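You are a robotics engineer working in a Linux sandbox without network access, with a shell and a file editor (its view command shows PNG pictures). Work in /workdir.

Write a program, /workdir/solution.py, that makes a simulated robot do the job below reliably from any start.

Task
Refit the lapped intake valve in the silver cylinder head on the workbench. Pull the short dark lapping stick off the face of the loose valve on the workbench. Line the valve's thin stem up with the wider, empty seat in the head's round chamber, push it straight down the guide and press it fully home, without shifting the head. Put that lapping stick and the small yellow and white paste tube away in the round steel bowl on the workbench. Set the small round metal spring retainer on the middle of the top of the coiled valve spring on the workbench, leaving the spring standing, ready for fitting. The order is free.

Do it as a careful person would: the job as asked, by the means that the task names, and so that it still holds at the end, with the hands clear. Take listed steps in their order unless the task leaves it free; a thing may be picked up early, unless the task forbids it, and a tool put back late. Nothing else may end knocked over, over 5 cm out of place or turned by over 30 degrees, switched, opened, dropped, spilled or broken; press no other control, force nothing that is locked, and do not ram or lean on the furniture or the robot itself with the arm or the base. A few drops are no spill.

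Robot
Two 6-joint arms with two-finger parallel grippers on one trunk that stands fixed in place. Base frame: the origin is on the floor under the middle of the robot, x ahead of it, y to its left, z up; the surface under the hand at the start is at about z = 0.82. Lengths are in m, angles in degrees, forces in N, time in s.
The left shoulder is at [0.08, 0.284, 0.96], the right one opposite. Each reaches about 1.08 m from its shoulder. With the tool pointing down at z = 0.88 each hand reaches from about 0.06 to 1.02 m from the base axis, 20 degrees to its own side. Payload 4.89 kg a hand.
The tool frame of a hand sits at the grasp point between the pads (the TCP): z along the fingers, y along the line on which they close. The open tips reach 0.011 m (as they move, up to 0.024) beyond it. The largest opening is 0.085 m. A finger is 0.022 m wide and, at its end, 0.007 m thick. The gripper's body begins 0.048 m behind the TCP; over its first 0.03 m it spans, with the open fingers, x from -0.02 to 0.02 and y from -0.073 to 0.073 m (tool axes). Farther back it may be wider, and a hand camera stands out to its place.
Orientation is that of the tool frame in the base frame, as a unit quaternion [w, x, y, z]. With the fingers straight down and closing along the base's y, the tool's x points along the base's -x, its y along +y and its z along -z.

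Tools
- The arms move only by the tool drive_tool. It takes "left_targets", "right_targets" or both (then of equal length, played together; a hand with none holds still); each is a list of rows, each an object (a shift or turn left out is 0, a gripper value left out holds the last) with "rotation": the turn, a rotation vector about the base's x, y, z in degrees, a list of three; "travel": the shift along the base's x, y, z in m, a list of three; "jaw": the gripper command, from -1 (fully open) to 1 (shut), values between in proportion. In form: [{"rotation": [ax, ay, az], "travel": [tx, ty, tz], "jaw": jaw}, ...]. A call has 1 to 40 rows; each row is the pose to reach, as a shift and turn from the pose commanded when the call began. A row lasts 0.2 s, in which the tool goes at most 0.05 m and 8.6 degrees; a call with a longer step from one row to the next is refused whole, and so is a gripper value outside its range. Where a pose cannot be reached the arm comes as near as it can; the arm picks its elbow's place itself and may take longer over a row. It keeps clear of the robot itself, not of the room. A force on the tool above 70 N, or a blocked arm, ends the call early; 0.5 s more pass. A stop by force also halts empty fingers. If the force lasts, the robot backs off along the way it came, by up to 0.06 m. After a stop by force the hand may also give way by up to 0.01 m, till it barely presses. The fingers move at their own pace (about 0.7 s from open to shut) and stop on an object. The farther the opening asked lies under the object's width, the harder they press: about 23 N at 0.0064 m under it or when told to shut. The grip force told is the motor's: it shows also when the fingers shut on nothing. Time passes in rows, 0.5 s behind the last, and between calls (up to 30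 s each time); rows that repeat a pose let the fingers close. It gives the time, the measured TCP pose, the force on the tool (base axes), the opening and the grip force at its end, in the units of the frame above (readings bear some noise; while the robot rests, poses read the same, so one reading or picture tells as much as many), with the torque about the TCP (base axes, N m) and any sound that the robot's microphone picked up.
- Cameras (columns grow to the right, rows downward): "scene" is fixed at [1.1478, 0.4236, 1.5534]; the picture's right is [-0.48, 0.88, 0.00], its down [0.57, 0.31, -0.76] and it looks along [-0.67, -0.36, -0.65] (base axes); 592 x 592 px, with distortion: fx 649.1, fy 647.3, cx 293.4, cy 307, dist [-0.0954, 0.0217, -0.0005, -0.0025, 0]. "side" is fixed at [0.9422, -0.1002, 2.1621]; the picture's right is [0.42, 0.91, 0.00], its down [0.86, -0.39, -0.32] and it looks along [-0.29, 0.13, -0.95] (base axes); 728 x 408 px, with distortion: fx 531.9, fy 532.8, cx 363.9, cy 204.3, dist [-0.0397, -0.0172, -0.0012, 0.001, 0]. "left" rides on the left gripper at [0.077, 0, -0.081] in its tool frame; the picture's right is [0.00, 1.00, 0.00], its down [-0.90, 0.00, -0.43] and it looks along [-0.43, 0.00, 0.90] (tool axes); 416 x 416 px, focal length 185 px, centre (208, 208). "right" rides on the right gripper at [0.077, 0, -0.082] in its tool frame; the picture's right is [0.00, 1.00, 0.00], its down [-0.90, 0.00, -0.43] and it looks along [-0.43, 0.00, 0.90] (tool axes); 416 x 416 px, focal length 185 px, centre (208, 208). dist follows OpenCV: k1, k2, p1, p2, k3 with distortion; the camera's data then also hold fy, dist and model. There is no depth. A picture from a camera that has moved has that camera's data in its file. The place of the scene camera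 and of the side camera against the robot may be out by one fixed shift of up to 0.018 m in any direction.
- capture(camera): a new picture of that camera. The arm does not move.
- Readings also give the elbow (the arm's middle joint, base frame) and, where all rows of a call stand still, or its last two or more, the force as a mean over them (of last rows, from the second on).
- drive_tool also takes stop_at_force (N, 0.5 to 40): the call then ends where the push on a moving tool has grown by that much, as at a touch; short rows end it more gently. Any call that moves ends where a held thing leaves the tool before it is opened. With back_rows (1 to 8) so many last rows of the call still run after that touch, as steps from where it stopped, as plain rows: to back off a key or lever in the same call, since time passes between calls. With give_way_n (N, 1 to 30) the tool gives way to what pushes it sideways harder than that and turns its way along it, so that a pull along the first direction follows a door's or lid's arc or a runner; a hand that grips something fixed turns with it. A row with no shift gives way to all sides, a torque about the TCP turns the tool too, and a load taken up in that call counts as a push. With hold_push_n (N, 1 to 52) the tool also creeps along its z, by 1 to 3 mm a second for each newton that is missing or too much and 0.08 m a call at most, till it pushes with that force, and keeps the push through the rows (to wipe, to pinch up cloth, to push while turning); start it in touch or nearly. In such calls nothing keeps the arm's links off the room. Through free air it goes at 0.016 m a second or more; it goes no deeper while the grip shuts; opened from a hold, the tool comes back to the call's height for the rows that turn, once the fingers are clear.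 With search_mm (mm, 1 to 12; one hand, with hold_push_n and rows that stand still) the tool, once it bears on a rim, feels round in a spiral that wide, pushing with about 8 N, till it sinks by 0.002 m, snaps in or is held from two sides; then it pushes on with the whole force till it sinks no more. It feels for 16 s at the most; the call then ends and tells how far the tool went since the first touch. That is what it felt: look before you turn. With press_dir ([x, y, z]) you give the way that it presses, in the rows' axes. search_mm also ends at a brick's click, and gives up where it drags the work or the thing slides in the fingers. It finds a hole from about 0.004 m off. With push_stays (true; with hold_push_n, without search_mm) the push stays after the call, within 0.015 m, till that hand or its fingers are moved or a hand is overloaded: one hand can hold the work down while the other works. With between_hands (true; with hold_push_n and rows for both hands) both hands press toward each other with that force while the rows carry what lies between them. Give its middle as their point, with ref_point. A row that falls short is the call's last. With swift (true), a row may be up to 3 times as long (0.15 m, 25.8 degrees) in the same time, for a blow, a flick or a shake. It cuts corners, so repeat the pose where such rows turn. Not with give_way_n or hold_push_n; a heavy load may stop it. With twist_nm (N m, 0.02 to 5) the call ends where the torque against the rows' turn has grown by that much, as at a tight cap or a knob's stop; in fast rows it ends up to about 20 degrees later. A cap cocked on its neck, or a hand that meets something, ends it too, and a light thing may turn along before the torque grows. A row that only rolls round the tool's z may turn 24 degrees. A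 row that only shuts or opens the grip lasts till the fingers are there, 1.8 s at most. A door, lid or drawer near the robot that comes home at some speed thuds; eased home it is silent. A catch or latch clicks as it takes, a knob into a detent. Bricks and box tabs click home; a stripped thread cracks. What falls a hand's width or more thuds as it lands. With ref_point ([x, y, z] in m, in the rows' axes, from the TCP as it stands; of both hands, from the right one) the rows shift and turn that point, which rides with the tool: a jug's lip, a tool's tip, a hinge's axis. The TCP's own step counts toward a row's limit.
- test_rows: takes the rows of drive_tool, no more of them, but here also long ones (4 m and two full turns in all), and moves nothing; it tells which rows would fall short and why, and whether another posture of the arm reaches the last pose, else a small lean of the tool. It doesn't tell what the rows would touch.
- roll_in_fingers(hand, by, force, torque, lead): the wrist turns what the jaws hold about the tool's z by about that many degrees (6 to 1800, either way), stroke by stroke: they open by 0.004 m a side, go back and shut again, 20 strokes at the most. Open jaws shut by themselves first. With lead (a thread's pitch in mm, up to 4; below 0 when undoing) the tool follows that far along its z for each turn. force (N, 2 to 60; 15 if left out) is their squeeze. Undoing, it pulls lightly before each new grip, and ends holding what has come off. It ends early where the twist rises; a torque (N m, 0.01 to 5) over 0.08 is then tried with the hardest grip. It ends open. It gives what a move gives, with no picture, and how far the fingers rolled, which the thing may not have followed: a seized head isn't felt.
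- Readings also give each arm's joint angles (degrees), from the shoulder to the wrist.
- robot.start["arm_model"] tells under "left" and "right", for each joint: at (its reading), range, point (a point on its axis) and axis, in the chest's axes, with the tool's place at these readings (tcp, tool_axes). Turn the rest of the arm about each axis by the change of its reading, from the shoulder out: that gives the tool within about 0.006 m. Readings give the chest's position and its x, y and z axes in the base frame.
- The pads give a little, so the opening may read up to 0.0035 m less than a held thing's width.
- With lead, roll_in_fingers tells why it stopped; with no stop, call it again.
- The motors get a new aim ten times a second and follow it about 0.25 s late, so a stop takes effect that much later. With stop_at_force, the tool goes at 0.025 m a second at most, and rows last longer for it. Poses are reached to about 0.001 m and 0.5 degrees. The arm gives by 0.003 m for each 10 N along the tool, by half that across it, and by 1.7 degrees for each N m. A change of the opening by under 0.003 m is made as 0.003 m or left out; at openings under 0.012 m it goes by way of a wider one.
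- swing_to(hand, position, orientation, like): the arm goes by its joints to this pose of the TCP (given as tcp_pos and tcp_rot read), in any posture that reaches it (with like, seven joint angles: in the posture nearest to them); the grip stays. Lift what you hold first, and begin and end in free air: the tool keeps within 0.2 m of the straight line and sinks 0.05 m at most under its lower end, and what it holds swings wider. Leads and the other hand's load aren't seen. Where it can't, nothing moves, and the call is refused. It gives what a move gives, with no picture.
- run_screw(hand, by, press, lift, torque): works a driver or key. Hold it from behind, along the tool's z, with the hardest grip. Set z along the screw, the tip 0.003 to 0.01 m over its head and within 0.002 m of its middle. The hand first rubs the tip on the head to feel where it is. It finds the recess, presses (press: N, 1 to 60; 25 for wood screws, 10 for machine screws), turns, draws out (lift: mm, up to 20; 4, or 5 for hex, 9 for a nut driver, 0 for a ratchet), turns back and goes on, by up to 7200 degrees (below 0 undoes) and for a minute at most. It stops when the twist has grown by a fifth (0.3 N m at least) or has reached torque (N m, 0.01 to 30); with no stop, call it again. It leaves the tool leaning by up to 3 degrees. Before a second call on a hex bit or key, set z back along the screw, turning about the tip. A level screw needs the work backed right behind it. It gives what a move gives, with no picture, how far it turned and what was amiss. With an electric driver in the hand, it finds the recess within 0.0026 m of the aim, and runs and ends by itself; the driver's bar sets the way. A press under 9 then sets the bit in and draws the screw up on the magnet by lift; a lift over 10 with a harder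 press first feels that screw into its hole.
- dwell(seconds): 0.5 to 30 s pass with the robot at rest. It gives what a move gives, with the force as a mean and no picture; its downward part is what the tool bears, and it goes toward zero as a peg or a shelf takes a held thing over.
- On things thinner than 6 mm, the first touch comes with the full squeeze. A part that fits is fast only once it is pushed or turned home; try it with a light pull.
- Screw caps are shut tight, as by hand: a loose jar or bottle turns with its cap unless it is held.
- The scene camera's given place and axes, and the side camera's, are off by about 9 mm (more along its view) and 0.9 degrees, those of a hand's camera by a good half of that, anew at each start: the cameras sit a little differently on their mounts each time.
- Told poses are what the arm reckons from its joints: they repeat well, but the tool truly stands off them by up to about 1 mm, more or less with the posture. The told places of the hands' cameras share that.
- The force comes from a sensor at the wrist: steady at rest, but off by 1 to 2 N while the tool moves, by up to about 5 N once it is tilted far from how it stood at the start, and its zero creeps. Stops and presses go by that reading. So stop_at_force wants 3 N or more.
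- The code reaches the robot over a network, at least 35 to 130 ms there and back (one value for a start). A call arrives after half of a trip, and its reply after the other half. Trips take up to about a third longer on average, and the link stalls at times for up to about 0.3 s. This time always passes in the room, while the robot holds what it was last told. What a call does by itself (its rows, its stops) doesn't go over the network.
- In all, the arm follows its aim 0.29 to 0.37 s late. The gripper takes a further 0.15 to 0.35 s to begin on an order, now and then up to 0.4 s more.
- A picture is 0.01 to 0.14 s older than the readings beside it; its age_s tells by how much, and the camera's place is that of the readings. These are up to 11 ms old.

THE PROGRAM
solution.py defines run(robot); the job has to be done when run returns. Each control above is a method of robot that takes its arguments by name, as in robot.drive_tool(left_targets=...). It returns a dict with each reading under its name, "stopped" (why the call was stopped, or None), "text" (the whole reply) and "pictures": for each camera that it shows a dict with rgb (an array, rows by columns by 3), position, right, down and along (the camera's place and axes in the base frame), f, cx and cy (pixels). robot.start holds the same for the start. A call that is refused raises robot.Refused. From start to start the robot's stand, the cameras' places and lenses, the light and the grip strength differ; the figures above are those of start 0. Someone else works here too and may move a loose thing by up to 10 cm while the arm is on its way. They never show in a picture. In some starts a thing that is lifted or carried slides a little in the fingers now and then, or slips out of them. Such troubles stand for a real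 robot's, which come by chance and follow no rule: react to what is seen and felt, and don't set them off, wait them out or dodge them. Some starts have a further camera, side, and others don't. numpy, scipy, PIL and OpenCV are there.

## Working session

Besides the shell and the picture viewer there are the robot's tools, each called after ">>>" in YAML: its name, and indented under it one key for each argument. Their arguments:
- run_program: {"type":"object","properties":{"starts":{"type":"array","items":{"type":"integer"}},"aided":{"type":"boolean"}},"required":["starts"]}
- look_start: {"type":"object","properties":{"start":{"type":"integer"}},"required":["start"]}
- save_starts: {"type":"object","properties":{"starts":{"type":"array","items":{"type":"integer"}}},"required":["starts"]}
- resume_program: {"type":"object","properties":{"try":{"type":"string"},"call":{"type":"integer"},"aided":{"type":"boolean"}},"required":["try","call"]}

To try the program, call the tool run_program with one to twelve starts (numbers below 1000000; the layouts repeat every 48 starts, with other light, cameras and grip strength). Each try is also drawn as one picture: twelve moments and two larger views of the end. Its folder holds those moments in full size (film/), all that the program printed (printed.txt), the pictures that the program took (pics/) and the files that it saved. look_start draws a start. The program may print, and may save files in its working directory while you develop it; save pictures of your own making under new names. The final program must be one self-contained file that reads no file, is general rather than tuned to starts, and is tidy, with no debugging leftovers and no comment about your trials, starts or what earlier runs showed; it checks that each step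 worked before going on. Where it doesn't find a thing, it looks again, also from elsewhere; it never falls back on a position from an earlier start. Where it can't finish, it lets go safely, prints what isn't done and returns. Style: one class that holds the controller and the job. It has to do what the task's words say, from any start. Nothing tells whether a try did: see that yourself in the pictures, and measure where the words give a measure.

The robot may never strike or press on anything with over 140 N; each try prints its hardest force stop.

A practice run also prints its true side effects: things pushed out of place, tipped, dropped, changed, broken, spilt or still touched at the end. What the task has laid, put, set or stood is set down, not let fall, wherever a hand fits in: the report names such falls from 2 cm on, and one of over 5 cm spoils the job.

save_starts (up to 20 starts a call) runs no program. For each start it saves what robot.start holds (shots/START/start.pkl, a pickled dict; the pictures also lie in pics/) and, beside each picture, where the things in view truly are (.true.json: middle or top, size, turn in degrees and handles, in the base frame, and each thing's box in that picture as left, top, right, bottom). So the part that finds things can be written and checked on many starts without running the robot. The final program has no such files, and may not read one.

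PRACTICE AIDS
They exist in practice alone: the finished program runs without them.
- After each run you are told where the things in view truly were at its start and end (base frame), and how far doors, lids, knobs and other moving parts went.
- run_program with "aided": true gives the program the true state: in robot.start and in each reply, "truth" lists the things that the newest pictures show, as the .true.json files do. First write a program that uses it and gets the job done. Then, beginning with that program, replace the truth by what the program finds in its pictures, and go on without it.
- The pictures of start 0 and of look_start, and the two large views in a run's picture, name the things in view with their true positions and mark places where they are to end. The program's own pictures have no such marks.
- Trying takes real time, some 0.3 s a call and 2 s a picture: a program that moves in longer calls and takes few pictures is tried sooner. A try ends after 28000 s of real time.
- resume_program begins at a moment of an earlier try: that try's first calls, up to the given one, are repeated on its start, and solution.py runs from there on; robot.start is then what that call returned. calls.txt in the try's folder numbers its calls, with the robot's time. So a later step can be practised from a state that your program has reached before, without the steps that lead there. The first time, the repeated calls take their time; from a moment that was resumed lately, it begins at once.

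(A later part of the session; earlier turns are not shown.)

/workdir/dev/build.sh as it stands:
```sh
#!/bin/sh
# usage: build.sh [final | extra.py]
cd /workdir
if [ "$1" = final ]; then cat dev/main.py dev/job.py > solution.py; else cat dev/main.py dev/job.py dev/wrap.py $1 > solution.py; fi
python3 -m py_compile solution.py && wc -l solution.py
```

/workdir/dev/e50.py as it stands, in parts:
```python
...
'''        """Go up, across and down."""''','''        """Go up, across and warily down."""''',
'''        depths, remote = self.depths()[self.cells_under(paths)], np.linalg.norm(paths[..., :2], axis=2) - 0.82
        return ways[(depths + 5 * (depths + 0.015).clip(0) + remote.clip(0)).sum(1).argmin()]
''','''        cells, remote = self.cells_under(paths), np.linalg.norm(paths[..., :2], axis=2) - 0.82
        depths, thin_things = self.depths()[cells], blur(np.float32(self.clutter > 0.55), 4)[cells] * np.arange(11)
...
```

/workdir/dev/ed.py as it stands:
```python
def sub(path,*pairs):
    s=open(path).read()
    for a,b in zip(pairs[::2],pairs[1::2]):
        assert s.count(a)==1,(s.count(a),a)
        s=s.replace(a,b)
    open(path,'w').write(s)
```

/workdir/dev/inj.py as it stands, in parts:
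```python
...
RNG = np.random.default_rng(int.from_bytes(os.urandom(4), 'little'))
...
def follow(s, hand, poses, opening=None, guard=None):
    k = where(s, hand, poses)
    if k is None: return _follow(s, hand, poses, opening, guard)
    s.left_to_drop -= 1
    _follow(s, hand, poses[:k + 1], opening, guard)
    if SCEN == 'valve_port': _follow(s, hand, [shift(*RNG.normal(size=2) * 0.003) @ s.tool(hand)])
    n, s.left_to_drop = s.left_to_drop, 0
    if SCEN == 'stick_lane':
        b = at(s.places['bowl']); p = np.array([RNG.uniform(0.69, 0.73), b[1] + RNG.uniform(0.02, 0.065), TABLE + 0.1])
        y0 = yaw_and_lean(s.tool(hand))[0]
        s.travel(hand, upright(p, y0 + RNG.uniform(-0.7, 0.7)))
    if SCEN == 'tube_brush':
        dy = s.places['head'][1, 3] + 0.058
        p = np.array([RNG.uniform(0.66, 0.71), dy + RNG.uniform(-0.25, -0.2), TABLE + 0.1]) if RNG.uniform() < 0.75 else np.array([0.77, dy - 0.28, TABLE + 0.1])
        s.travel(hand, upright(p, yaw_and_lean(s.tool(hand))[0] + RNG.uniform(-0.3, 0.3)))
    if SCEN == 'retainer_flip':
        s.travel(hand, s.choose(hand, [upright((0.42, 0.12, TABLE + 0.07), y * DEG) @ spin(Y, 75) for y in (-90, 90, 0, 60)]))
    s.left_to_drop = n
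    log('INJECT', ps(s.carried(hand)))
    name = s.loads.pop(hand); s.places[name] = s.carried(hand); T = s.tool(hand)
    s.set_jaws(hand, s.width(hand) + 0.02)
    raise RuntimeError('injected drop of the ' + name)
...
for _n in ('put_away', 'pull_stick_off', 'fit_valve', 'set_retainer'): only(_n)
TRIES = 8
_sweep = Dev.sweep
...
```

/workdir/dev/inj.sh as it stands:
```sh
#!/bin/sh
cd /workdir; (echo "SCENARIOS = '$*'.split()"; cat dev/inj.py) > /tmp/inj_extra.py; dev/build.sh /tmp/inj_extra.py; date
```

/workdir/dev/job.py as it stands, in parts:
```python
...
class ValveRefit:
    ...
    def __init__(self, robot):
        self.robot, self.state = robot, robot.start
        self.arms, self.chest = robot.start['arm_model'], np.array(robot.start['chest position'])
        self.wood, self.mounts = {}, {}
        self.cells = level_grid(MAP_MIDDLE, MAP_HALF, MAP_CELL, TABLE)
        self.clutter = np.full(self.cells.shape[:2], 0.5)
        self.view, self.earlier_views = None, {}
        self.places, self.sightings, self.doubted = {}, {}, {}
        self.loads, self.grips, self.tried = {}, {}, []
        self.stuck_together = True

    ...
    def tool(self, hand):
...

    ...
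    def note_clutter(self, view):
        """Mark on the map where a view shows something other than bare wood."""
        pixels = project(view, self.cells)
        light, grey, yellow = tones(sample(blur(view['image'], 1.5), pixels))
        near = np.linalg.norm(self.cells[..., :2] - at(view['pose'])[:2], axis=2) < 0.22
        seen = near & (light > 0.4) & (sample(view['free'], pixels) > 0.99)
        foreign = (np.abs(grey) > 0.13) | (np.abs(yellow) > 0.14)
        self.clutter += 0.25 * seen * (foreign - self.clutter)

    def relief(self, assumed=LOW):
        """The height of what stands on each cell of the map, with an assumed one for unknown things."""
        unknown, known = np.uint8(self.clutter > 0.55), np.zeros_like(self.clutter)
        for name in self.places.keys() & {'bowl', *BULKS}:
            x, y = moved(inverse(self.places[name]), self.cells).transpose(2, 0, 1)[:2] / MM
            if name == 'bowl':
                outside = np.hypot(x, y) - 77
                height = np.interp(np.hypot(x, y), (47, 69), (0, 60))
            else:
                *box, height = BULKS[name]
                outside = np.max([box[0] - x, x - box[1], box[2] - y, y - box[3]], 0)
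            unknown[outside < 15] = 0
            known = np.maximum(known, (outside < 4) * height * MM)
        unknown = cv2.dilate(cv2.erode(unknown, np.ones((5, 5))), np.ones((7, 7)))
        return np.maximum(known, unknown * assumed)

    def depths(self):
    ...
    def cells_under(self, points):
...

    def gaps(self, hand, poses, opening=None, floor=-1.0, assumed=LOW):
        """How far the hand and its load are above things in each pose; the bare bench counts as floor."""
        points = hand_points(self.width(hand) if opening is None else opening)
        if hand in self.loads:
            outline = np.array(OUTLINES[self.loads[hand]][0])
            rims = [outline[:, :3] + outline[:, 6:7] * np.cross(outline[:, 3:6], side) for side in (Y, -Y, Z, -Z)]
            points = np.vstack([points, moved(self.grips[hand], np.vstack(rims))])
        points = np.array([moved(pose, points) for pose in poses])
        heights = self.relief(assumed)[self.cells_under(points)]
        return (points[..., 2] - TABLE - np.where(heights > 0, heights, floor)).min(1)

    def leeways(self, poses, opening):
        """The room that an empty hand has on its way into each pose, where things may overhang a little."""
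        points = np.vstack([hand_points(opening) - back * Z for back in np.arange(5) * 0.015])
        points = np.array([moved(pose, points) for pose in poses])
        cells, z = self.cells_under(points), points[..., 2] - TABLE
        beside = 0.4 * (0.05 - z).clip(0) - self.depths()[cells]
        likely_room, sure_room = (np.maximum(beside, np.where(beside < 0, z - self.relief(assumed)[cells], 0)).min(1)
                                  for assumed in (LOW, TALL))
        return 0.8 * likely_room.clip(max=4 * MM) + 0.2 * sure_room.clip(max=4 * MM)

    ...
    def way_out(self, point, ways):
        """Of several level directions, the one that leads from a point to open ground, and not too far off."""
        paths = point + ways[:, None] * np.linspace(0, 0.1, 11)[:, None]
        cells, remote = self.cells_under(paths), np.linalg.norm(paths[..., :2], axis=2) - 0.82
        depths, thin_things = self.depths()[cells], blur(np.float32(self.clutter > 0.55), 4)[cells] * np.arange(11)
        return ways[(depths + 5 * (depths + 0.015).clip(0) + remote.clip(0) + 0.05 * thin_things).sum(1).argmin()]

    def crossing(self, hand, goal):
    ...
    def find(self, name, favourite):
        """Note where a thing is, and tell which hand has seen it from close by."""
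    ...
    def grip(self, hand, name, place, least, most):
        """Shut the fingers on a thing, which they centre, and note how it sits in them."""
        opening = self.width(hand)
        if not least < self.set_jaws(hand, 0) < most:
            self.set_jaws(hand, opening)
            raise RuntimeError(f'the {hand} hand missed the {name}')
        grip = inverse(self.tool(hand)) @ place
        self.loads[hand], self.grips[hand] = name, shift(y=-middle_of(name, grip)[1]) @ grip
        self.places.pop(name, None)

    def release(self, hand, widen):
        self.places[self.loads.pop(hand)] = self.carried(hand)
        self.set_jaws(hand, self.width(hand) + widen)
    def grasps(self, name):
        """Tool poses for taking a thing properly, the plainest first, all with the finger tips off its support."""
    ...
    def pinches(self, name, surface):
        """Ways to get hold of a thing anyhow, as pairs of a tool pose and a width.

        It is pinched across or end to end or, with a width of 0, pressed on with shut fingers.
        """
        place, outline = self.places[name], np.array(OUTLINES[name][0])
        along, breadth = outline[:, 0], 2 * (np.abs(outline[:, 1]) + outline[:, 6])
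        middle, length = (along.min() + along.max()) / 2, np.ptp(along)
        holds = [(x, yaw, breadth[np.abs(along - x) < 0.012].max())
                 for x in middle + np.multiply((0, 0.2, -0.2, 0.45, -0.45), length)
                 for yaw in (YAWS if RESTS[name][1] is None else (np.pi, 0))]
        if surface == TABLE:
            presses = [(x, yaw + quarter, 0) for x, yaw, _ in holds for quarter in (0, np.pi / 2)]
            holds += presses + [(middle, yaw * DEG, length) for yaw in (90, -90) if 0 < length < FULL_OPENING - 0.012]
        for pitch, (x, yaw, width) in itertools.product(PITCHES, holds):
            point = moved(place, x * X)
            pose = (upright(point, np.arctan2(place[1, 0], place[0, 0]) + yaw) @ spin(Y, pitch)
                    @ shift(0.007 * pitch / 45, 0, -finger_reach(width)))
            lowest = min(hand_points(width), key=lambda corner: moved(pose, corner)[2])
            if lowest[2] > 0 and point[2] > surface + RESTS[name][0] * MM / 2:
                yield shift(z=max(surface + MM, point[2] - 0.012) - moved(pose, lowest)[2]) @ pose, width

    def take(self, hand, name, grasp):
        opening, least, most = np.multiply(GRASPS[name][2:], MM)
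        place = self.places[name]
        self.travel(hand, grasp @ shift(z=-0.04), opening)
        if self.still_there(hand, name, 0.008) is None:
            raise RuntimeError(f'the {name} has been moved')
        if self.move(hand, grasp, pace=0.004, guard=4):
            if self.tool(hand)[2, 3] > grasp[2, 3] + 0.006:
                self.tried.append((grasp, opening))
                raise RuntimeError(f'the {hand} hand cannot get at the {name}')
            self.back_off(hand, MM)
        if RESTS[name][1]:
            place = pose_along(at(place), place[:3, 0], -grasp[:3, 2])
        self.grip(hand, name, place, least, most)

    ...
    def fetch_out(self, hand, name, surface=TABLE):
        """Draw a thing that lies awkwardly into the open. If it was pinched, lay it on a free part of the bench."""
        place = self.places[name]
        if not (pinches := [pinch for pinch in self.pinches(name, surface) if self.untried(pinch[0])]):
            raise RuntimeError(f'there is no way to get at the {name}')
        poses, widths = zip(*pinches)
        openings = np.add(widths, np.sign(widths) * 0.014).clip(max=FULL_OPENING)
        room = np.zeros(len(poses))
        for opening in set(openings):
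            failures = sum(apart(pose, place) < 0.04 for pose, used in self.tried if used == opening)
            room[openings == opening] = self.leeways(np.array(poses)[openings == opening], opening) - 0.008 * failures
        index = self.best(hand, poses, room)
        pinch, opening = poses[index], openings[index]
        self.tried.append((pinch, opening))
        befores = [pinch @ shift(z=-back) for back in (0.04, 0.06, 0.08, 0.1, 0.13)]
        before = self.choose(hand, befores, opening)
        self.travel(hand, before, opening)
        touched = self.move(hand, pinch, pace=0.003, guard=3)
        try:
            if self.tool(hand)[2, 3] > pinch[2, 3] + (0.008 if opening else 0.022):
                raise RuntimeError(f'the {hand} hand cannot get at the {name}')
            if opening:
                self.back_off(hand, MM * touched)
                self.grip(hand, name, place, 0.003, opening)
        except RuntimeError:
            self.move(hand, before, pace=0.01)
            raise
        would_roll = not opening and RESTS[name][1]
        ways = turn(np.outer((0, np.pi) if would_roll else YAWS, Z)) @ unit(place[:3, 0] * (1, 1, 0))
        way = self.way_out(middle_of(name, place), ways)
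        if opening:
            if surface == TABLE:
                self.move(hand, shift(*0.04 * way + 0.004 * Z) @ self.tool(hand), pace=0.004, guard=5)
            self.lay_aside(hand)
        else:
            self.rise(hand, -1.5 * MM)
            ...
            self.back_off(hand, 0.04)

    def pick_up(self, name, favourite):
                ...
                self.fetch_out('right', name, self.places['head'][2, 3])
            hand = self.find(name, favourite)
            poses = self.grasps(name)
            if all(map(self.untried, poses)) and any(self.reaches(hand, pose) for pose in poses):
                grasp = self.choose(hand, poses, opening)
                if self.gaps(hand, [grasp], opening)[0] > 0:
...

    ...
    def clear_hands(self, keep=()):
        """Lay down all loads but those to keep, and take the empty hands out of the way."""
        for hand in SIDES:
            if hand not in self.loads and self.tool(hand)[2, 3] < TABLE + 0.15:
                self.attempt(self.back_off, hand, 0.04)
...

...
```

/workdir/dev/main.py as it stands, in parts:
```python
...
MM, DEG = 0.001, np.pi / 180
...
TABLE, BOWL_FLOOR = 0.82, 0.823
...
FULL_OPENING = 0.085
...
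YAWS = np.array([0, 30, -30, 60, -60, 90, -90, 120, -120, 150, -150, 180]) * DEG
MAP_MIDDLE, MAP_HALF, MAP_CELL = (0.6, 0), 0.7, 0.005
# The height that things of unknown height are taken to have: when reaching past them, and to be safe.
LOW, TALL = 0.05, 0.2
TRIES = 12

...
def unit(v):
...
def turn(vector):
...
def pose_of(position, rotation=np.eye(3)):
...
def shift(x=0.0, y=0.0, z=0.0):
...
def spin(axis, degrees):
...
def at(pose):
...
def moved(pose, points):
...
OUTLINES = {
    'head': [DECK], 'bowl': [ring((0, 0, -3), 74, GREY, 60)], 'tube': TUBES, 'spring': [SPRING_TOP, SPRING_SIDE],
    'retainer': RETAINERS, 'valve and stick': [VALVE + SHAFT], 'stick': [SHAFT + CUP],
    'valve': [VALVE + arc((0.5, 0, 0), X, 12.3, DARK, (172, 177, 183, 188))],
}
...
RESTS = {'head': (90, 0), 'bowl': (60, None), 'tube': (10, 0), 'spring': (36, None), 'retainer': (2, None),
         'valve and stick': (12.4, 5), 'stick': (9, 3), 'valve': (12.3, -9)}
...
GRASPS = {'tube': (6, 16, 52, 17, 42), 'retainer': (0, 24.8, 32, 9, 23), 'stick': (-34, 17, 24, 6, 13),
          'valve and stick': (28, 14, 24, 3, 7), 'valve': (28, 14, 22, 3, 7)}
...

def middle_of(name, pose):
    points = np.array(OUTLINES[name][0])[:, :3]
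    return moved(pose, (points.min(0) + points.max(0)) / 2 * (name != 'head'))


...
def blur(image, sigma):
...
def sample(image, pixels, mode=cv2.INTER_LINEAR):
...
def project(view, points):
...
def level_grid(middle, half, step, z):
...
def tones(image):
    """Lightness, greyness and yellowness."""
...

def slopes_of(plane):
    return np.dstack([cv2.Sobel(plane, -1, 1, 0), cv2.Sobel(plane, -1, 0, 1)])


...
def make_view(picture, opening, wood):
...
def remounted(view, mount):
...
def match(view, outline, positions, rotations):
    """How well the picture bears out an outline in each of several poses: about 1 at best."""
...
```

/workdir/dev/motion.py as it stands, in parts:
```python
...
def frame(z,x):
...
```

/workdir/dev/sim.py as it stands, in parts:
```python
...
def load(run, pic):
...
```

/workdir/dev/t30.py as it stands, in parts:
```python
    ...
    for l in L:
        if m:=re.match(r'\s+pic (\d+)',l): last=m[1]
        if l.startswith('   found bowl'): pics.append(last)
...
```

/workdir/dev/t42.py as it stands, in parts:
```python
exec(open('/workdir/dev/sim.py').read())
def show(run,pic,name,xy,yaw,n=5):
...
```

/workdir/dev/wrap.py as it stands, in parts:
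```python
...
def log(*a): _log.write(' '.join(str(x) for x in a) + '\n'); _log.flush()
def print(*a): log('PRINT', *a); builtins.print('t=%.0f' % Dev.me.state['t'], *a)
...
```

View /workdir/pics/a.png

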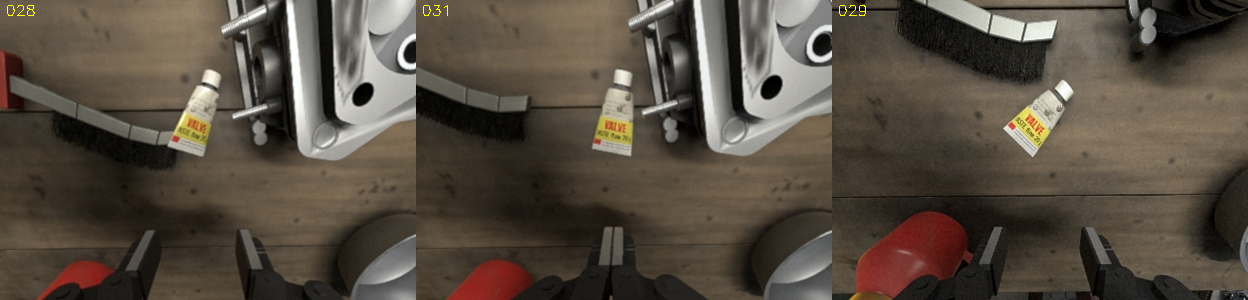

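```bash
cd /workdir/dev; cat > e51.py <<'E'
from ed import sub
sub('main.py',
'''# The height that things of unknown height are taken to have: when reaching past them, and to be safe.
LOW, TALL = 0.05, 0.2
''','''# The height that unknown things are taken to have: small ones, bulky ones, and bulky ones to be safe.
FLAT, LOW, TALL = 0.02, 0.05, 0.2
''',
'''def middle_of(name, pose):
''','''def skin_of(name):
    """Points on the outside of a thing, in its own frame."""
    outline = np.array(OUTLINES[name][0])
    return np.vstack([outline[:, :3] + outline[:, 6:7] * np.cross(outline[:, 3:6], side)
                      for side in (X, -X, Y, -Y, Z, -Z)])


def middle_of(name, pose):
''',
'''def slopes_of(plane):
''','''def bench_in(view, points):
    """For points on the bench: whether a view shows them well, how light, and whether in a foreign colour."""
    pixels = project(view, points)
    light, grey, yellow = tones(sample(blur(view['image'], 1.5), pixels))
    near = np.linalg.norm(points[..., :2] - at(view['pose'])[:2], axis=2) < 0.22
    return near & (sample(view['free'], pixels) > 0.99), light, (np.abs(grey) > 0.13) | (np.abs(yellow) > 0.14)


def slopes_of(plane):
''')
sub('job.py',
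'''        self.clutter = np.full(self.cells.shape[:2], 0.5)
''','''        self.clutter, self.litter = np.full(self.cells.shape[:2], 0.5), np.zeros(self.cells.shape[:2])
''',
'''        pixels = project(view, self.cells)
        light, grey, yellow = tones(sample(blur(view['image'], 1.5), pixels))
        near = np.linalg.norm(self.cells[..., :2] - at(view['pose'])[:2], axis=2) < 0.22
        seen = near & (light > 0.4) & (sample(view['free'], pixels) > 0.99)
        foreign = (np.abs(grey) > 0.13) | (np.abs(yellow) > 0.14)
        self.clutter += 0.25 * seen * (foreign - self.clutter)
''','''        seen, light, foreign = bench_in(view, self.cells)
        self.clutter += 0.25 * seen * (light > 0.4) * (foreign - self.clutter)

    def note_litter(self, name):
        """Mark the small or dark things that the last view shows round a thing, until that is in the hand."""
        seen, light, foreign = bench_in(self.view, self.cells)
        marks = np.uint8(seen & ((light < 0.25) | (light > 0.4) & foreign) & (self.relief() <= FLAT))
        own = np.transpose(self.cells_under(moved(self.places[name], skin_of(name)))[::-1])
        cv2.fillConvexPoly(marks, cv2.convexHull(np.int32(own)), 0)
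        self.litter = cv2.morphologyEx(marks, cv2.MORPH_OPEN, np.ones((3, 3)))
''',
'''        return np.maximum(known, unknown * assumed)
''','''        return np.max([known, unknown * assumed, self.litter * FLAT], 0)
''',
'''            outline = np.array(OUTLINES[self.loads[hand]][0])
            rims = [outline[:, :3] + outline[:, 6:7] * np.cross(outline[:, 3:6], side) for side in (Y, -Y, Z, -Z)]
            points = np.vstack([points, moved(self.grips[hand], np.vstack(rims))])
''','''            points = np.vstack([points, moved(self.grips[hand], skin_of(self.loads[hand]))])
''',
'''        beside = 0.4 * (0.05 - z).clip(0) - self.depths()[cells]
''','''        beside = 0.4 * (0.05 - z).clip(0) * (1 - self.litter[cells]) - self.depths()[cells]
''',
'''        cells, remote = self.cells_under(paths), np.linalg.norm(paths[..., :2], axis=2) - 0.82
        depths, thin_things = self.depths()[cells], blur(np.float32(self.clutter > 0.55), 4)[cells] * np.arange(11)
        return ways[(depths + 5 * (depths + 0.015).clip(0) + remote.clip(0) + 0.05 * thin_things).sum(1).argmin()]
''','''        depths, remote = self.depths()[self.cells_under(paths)], np.linalg.norm(paths[..., :2], axis=2) - 0.82
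        return ways[(depths + 5 * (depths + 0.015).clip(0) + remote.clip(0)).sum(1).argmin()]
''',
'''        self.places.pop(name, None)

''','''        self.places.pop(name, None)
        self.litter[:] = 0

''',
'''            if self.tool(hand)[2, 3] > grasp[2, 3] + 0.006:
''','''            if self.tool(hand)[2, 3] > grasp[2, 3] + 0.003:
''',
'''        self.tried.append((pinch, opening))
        befores''','''        self.tried.append((pinch, opening))
        would_roll = not opening and RESTS[name][1]
        ways = turn(np.outer((0, np.pi) if would_roll else YAWS, Z)) @ unit(place[:3, 0] * (1, 1, 0))
        way = self.way_out(middle_of(name, place), ways)
        befores''',
'''            raise
        would_roll = not opening and RESTS[name][1]
        ways = turn(np.outer((0, np.pi) if would_roll else YAWS, Z)) @ unit(place[:3, 0] * (1, 1, 0))
        way = self.way_out(middle_of(name, place), ways)
''','''            raise
''',
'''            hand = self.find(name, favourite)
            poses = self.grasps(name)
''','''            hand = self.find(name, favourite)
            self.note_litter(name)
            poses = self.grasps(name)
''',
'''        """Lay down all loads but those to keep, and take the empty hands out of the way."""
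''','''        """Lay down all loads but those to keep, and take the empty hands out of the way."""
        self.litter[:] = 0
''')
E
python3 e51.py; cat > t45.py <<'E'
exec(open('/workdir/dev/sim.py').read())
import glob,re,sys
tiles=[]; n=0; nb=0
for f in sorted(glob.glob('/workdir/runs/0*/log.txt')):
    run=f.split('/')[-2]
    if int(run[:3]) not in (14,15,16,17,19,20,21): continue
    L=open(f).read().split('\n'); pic=None
    for i,l in enumerate(L):
        m=re.match(r' +pic (\d+)',l)
        if m: pic=m.group(1)
        m=re.match(r' +found (tube|retainer|stick|valve and stick|valve) \[(.*)\] yaw (-?\d+)',l)
        if not m or not L[i+1].startswith('take'): continue
        name=m.group(1); xyz=np.array(m.group(2).split(),float)/1e3
        try: s,p=load(run,pic)
        except Exception as e: continue
        hand=p['cam']; s.loads={}
        s.view=remounted(make_view(p,p['state'][hand+'_width'],p['wood']),p['mount'])
        s.places[name]=pose_of(xyz,turn(Z*int(m.group(3))*DEG))@spin(Y,-(RESTS[name][1] or 0))
        s.clutter[:]=0
        poses=s.grasps(name); o=GRASPS[name][2]*MM
        g0=s.gaps(hand,poses,o); s.note_litter(name); g1=s.gaps(hand,poses,o); n+=1
        if (g0>0.004).argmax()!=(g1>0.004).argmax() or (g0.max()>0)!=(g1.max()>0):
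            nb+=1; after=[x for x in L[i:i+14] if 'Trouble' in x or 'TOUCH take' in x][:2]
            print(nb,run,pic,name,xyz[:2]*1e3,'%.0f %.0f'%(g0.max()*1e3,g1.max()*1e3),[a[-45:] for a in after])
            grid=level_grid(xyz,0.08,0.001,TABLE); im=sample(p['rgb'],project(s.view,grid))[...,::-1].copy()
            im[s.litter[s.cells_under(grid)]>0,1]+=70; cv2.putText(im,str(nb),(3,14),0,0.5,(0,255,255)); tiles.append(im)
print(n,nb)
tiles+=[tiles[0]*0]*(-len(tiles)%8)
cv2.imwrite('/workdir/pics/a.png',np.vstack([np.hstack(tiles[k:k+8]) for k in range(0,len(tiles),8)]))
E
python3 t45.py
```

```text
1 015_start35 065 stick [736.3  57.9] 189 -13 ['PRINT Trouble: the stick has been moved.']
2 015_start35 068 stick [736.2  58.7] 189 -13 ['PRINT Trouble: the stick has been moved.']
3 016_start22 027 stick [667.2  10.8] 1002 -17 [' 2.8] F [-1.0, -0.3, 0.3] w 24.4 TOUCH take<g']
4 016_start22 035 stick [661.3  15.5] 1002 -17 []
5 016_start26 033 stick [660.   42.1] 104 -17 []
6 020_start14 029 tube [ 720.  -268.6] 1010 -5 ['PRINT Trouble: injected drop of the tube.']
7 021_start10 041 stick [647.3  35.1] 1002 -17 [' 2.7] F [-0.2, -0.9, 0.4] w 24.5 TOUCH take<g']
8 021_start16 030 tube [ 420.5 -299.6] 1006 -8 ['PRINT Trouble: injected drop of the tube.']
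9 021_start16 033 tube [ 654.3 -301.5] 1003 3 []
10 021_start17 041 stick [676.5  67.8] 1002 -17 ['  4.3] F [0.6, -0.9, 1.0] w 24.4 TOUCH take<g', 'INT Trouble: the right hand missed the stick.']
220 10
```

View /workdir/pics/a.png

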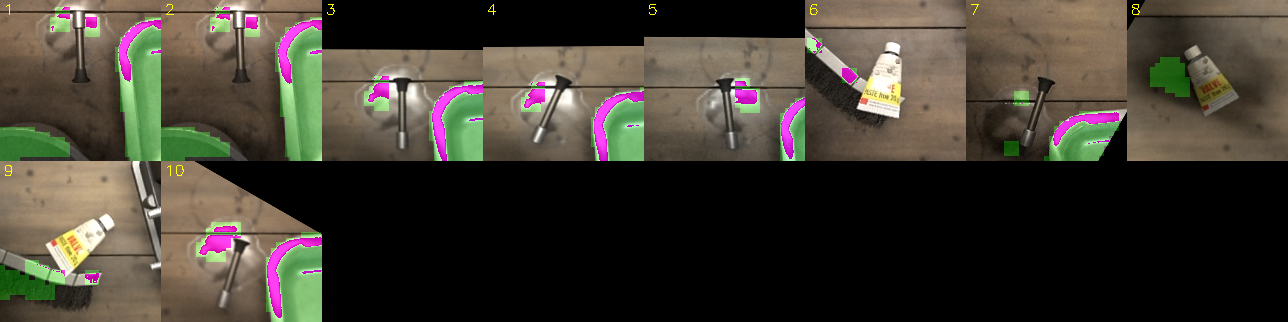

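```bash
cd /workdir/dev; cat > t46.py <<'E'
exec(open('/workdir/dev/sim.py').read())
rows=[]
for run,pic,xy in (('021_start26','029',(0.73,-0.27)),('021_start22','028',(0.69,-0.3)),('020_start14','029',(0.71,-0.28)),('021_start16','033',(0.68,-0.31)),('021_start16','030',(0.42,-0.3)),('020_start9','033',(0.69,-0.2)),('021_start10','041',(0.66,0.03)),('020_start15','027',(0.83,-0.27))):
    s,p=load(run,pic); v=remounted(make_view(p,p['state']['right_width'],p['wood']),p['mount'])
    grid=level_grid(xy,0.08,0.001,TABLE); px=project(v,grid)
    light,grey,yellow=tones(sample(blur(v['image'],1.5),px))
    rel=grey*(light+0.15)/(light+0.02)
    im=sample(p['rgb'],px)[...,::-1]
    m=np.dstack([(light<0.25),(rel>0.2),(rel>0.14)]).astype(np.uint8)*255
    rows.append(np.vstack([im,np.dstack([(light*200).clip(0,255)]*3).astype(np.uint8),np.dstack([(128+rel*300).clip(0,255)]*3).astype(np.uint8),m]))
cv2.imwrite('/workdir/pics/a.png',np.hstack(rows))
E
python3 t46.py
```

```text
(no output)
```

View /workdir/pics/a.png

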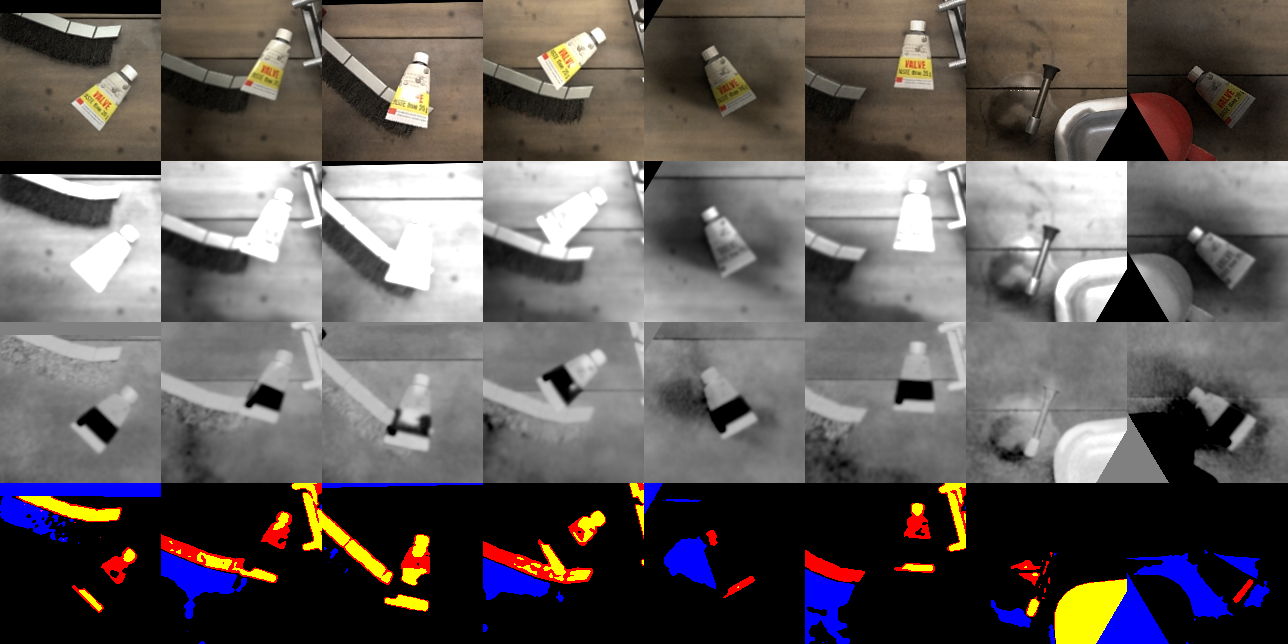

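```bash
cd /workdir/dev; python3 - <<'E'
from ed import sub
sub('job.py','''        marks = np.uint8(seen & ((light < 0.25) | (light > 0.4) & foreign) & (self.relief() <= FLAT))
''','''        dark = light < 0.55 * cv2.morphologyEx(light, cv2.MORPH_CLOSE, np.ones((9, 9)))
        marks = np.uint8(seen & (dark | (light > 0.4) & foreign) & (self.relief() <= FLAT))
''')
sub('t45.py',"if (g0>0.004).argmax()","if (run,pic) in (('021_start26','029'),) or (g0>0.004).argmax()","im[s.litter[s.cells_under(grid)]>0,1]+=70","k=s.litter[s.cells_under(grid)]>0; im[k,1]=np.minimum(im[k,1],185)+70")
E
python3 t45.py
```

```text
1 015_start35 065 stick [736.3  57.9] 189 -13 ['PRINT Trouble: the stick has been moved.']
2 015_start35 068 stick [736.2  58.7] 189 -13 ['PRINT Trouble: the stick has been moved.']
3 016_start20 039 tube [950.8 -97.2] 1006 -8 []
4 016_start22 027 stick [667.2  10.8] 1002 -17 [' 2.8] F [-1.0, -0.3, 0.3] w 24.4 TOUCH take<g']
5 016_start22 035 stick [661.3  15.5] 1002 -17 []
6 016_start26 033 stick [660.   42.1] 104 -17 []
7 020_start10 038 tube [ 743.6 -340.2] 1006 -8 []
8 020_start11 027 tube [ 716.7 -259.6] 1009 -2 ['PRINT Trouble: injected drop of the tube.']
9 020_start13 028 tube [ 747.3 -307.8] 1006 -8 ['PRINT Trouble: injected drop of the tube.']
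10 020_start13 031 tube [ 740.5 -352. ] 1006 -8 ['PRINT Trouble: injected drop of the tube.']
11 020_start14 029 tube [ 720.  -268.6] 1010 -5 ['PRINT Trouble: injected drop of the tube.']
12 020_start14 032 tube [ 703.  -262.1] 1003 -14 ['6 5.5] F [-0.4, 0.4, 0.4] w 51.6 TOUCH take<g', 'RINT Trouble: the right hand missed the tube.']
13 020_start8 028 tube [ 710.7 -268.6] 1012 -2 ['PRINT Trouble: injected drop of the tube.']
14 021_start10 041 stick [647.3  35.1] 1002 -17 [' 2.7] F [-0.2, -0.9, 0.4] w 24.5 TOUCH take<g']
15 021_start16 030 tube [ 420.5 -299.6] 1006 -14 ['PRINT Trouble: injected drop of the tube.']
16 021_start16 033 tube [ 654.3 -301.5] 1003 -14 []
17 021_start17 041 stick [676.5  67.8] 1002 -17 ['  4.3] F [0.6, -0.9, 1.0] w 24.4 TOUCH take<g', 'INT Trouble: the right hand missed the stick.']
18 021_start26 029 tube [ 745.3 -244.1] 1006 -8 ['4 5.2] F [0.4, -1.0, 1.4] w 50.8 TOUCH take<g', 'uble: the tube slipped out of the right hand.']
19 021_start26 031 tube [ 740.8 -247.4] 1006 -8 ['3 5.2] F [0.9, -0.9, 2.1] w 52.8 TOUCH take<g', 'uble: the tube slipped out of the right hand.']
20 021_start26 033 tube [ 735.7 -254.1] 1006 -14 ['  5.6] F [0.8, -1.1, 2.0] w 52.2 TOUCH take<g', 'RINT Trouble: the right hand missed the tube.']
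21 021_start26 035 tube [ 724.8 -258.9] 1006 -14 ['1 5.7] F [0.7, -0.9, 1.1] w 52.5 TOUCH take<g', 'RINT Trouble: the right hand missed the tube.']
22 021_start26 038 tube [ 689.6 -281.4] 1006 -14 ['4 6.5] F [0.6, -0.6, 2.0] w 53.2 TOUCH take<g', 'ouble: the right hand cannot get at the tube.']
23 021_start8 043 stick [655.9  86.5] 1002 -14 []
24 021_start8 049 stick [682.3  90.3] 1002 -17 [' 41.1] F [-1.6, 0.1, 2.2] w 23.6 TOUCH take<g', 'uble: the right hand cannot get at the stick.']
220 24
```

View /workdir/pics/a.png

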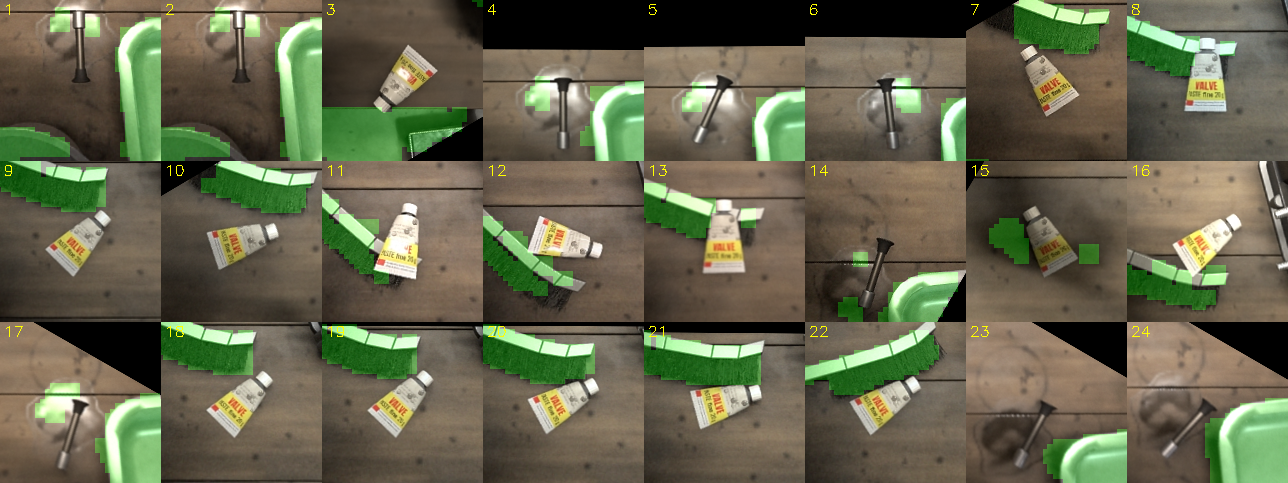

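```bash
cd /workdir; cat > dev/t47.py <<'E'
import glob,re
for f in sorted(glob.glob('runs/0*/log.txt')):
    run=f.split('/')[1]
    if int(run[:3])<15: continue
    L=[l for l in open(f).read().split('\n') if 'TEXT' not in l]
    for i,l in enumerate(L):
        if not l.startswith('fetch_out'): continue
        for j in range(i+1,min(i+9,len(L))):
            m=re.search(r'jaws \w+ 0.0 -> ([\d.]+) F (.*)',L[j])
            if m:
                pre=re.search(r'\[(.*?)\] yaw (-?\d+) lean (\d+).* w ([\d.]+)',L[j-1])
                tr=[x[15:50] for x in L[j:j+6] if 'Trouble' in x][:1]
                print(run,l.split()[2],'open',pre.group(4),'lean',pre.group(3),'z',pre.group(1).split()[-1],'->',m.group(1),m.group(2).split()[-1],tr); break
E
python3 dev/t47.py | sort -k2,2 -k4,4n
```

```text
015_start23 retainer open 37.2 lean 15 z 847.2 -> 13.9 4.0] ['injected drop of the retainer.']
016_start26 stick open 23.1 lean 0 z 845.2 -> 11.9 0.3] []
016_start24 stick open 23.2 lean 0 z 844.8 -> 12.4 0.4] []
021_start8 stick open 23.6 lean 15 z 846.8 -> 12.0 0.1] []
021_start8 stick open 23.6 lean 15 z 847. -> 12.0 0.5] ['the stick slipped out of the right ']
016_start22 stick open 23.9 lean 0 z 845.4 -> 12.0 -0.2] []
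021_start10 stick open 24.1 lean 15 z 847.2 -> 11.9 -0.1] []
016_start25 stick open 24.4 lean 0 z 847.9 -> 7.9 0.7] []
021_start17 stick open 24.8 lean 0 z 847.5 -> 12.0 -0.6] []
020_start11 tube open 28.3 lean 0 z 847.4 -> 14.5 0.9] []
016_start20 tube open 28.8 lean 0 z 845.2 -> 21.3 0.0] []
020_start12 tube open 28.8 lean 0 z 845.7 -> 14.7 0.2] []
021_start16 tube open 28.8 lean 15 z 848. -> 21.6 1.0] []
021_start18 tube open 28.8 lean 0 z 844.9 -> 21.2 0.3] []
019_start2 tube open 39.9 lean 0 z 847.3 -> 26.7 2.2] []
019_start2 tube open 39.9 lean 0 z 847.4 -> 26.7 2.0] []
020_start10 tube open 39.9 lean 0 z 844.3 -> 26.9 0.7] []
021_start19 tube open 45.2 lean 30 z 846.5 -> 30.0 -1.1] []
021_start15 tube open 50.0 lean 15 z 845.7 -> 34.9 2.8] []
021_start19 tube open 51.2 lean 15 z 845.8 -> 0.0 0.3] ['the right hand missed the tube.']
021_start22 tube open 51.2 lean 45 z 844.8 -> 0.0 0.8] ['the right hand missed the tube.']
020_start9 tube open 51.6 lean 15 z 845.5 -> 0.0 2.6] ['the right hand missed the tube.']
021_start19 tube open 77.5 lean 30 z 841.1 -> 43.5 17.4] ['the tube slipped out of the right h']
021_start22 tube open 77.5 lean 30 z 841.8 -> 48.4 17.4] ['the tube slipped out of the right h']
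021_start17 tube open 77.6 lean 15 z 840.3 -> 47.2 20.8] []
021_start15 tube open 77.8 lean 30 z 842.1 -> 45.4 16.6] ['the tube slipped out of the right h']
015_start34 tube open 79.1 lean 0 z 838. -> 52.1 13.1] ['the right hand fell short of its go']
015_start34 tube open 79.9 lean 45 z 840.7 -> 51.3 13.1] []
015_start21 valve open 40.3 lean 0 z 934.7 -> 24.4 0.3] []
015_start21 valve open 40.3 lean 0 z 934.9 -> 24.7 0.7] []
015_start21 valve open 40.3 lean 0 z 940.9 -> 24.4 1.5] []
015_start36 valve open 40.5 lean 0 z 934.5 -> 24.5 0.3] []
015_start36 valve open 41.1 lean 0 z 934.1 -> 24.5 0.7] []
015_start36 valve open 41.1 lean 0 z 940. -> 24.5 0.6] []
```

```bash
cd /workdir/dev; python3 - <<'E'
from ed import sub
sub('job.py','''        It is pinched across or end to end or, with a width of 0, pressed on with shut fingers.
''','''        It is pinched or, with a width of 0, pressed on with shut fingers. The tube's flat tail gives no hold.
''',
'''                 for x in middle + np.multiply((0, 0.2, -0.2, 0.45, -0.45), length)
''','''                 for x in middle + np.multiply((0, 0.2, -0.2, 0.45, -0.45), length) if name != 'tube' or x > -0.015
''',
'''            presses = [(x, yaw + quarter, 0) for x, yaw, _ in holds for quarter in (0, np.pi / 2)]
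            holds += presses + [(middle, yaw * DEG, length) for yaw in (90, -90) if 0 < length < FULL_OPENING - 0.012]
''','''            holds += [(x, yaw + quarter, 0) for x, yaw, _ in holds for quarter in (0, np.pi / 2)]
''',
'''        openings = np.add(widths, np.sign(widths) * 0.014).clip(max=FULL_OPENING)
''','''        openings = np.add(widths, np.sign(widths) * 0.014)
''',
'''        way = self.way_out(middle_of(name, place), ways)
        befores''','''        way = self.way_out(middle_of(name, place), ways)
        if not opening and not would_roll:
            pinch = shift(*-0.015 * way) @ pinch
        befores''')
sub('inj.py','''        p = np.array([RNG.uniform(0.66, 0.71), dy + RNG.uniform(-0.25, -0.2), TABLE + 0.1]) if RNG.uniform() < 0.75 else np.array([0.77, dy - 0.28, TABLE + 0.1])
''','''        p = np.array([RNG.uniform(0.63, 0.71), dy + RNG.uniform(-0.25, -0.185), TABLE + 0.1])
''','TRIES = 8','TRIES = 12')
E
grep -n "def fetch_out" -A52 job.py; ./inj.sh tube_brush tube_brush tube_brush tube_brush tube_bowl stick_lane
```

```text
461:    def fetch_out(self, hand, name, surface=TABLE):
462-        """Draw a thing that lies awkwardly into the open. If it was pinched, lay it on a free part of the bench."""
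463-        place = self.places[name]
464-        if not (pinches := [pinch for pinch in self.pinches(name, surface) if self.untried(pinch[0])]):
465-            raise RuntimeError(f'there is no way to get at the {name}')
466-        poses, widths = zip(*pinches)
467-        openings = np.add(widths, np.sign(widths) * 0.014)
468-        room = np.zeros(len(poses))
469-        for opening in set(openings):
470-            failures = sum(apart(pose, place) < 0.04 for pose, used in self.tried if used == opening)
471-            room[openings == opening] = self.leeways(np.array(poses)[openings == opening], opening) - 0.008 * failures
472-        index = self.best(hand, poses, room)
473-        pinch, opening = poses[index], openings[index]
474-        self.tried.append((pinch, opening))
475-        would_roll = not opening and RESTS[name][1]
476-        ways = turn(np.outer((0, np.pi) if would_roll else YAWS, Z)) @ unit(place[:3, 0] * (1, 1, 0))
477-        way = self.way_out(middle_of(name, place), ways)
478-        if not opening and not would_roll:
479-            pinch = shift(*-0.015 * way) @ pinch
480-        befores = [pinch @ shift(z=-back) for back in (0.04, 0.06, 0.08, 0.1, 0.13)]
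481-        before = self.choose(hand, befores, opening)
482-        self.travel(hand, before, opening)
483-        touched = self.move(hand, pinch, pace=0.003, guard=3)
484-        try:
485-            if self.tool(hand)[2, 3] > pinch[2, 3] + (0.008 if opening else 0.022):
486-                raise RuntimeError(f'the {hand} hand cannot get at the {name}')
487-            if opening:
488-                self.back_off(hand, MM * touched)
489-                self.grip(hand, name, place, 0.003, opening)
490-        except RuntimeError:
491-            self.move(hand, before, pace=0.01)
492-            raise
493-        if opening:
494-            if surface == TABLE:
495-                self.move(hand, shift(*0.04 * way + 0.004 * Z) @ self.tool(hand), pace=0.004, guard=5)
496-            self.lay_aside(hand)
497-        else:
498-            self.rise(hand, -1.5 * MM)
499-            self.move(hand, shift(*0.06 * way) @ self.tool(hand), pace=0.004, guard=12)
500-            self.places[name] = shift(*0.06 * way) @ place
501-            self.back_off(hand, 0.04)
502-
503-    def pick_up(self, name, favourite):
504-        """Find a thing and take it properly, and tell with which hand."""
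505-        opening = GRASPS[name][2] * MM
506-        for _ in range(3):
507-            if self.fallen_on_head(name):
508-                self.fetch_out('right', name, self.places['head'][2, 3])
509-            hand = self.find(name, favourite)
510-            self.note_litter(name)
511-            poses = self.grasps(name)
512-            if all(map(self.untried, poses)) and any(self.reaches(hand, pose) for pose in poses):
513-                grasp = self.choose(hand, poses, opening)
1446 solution.py
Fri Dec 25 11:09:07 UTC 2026
```

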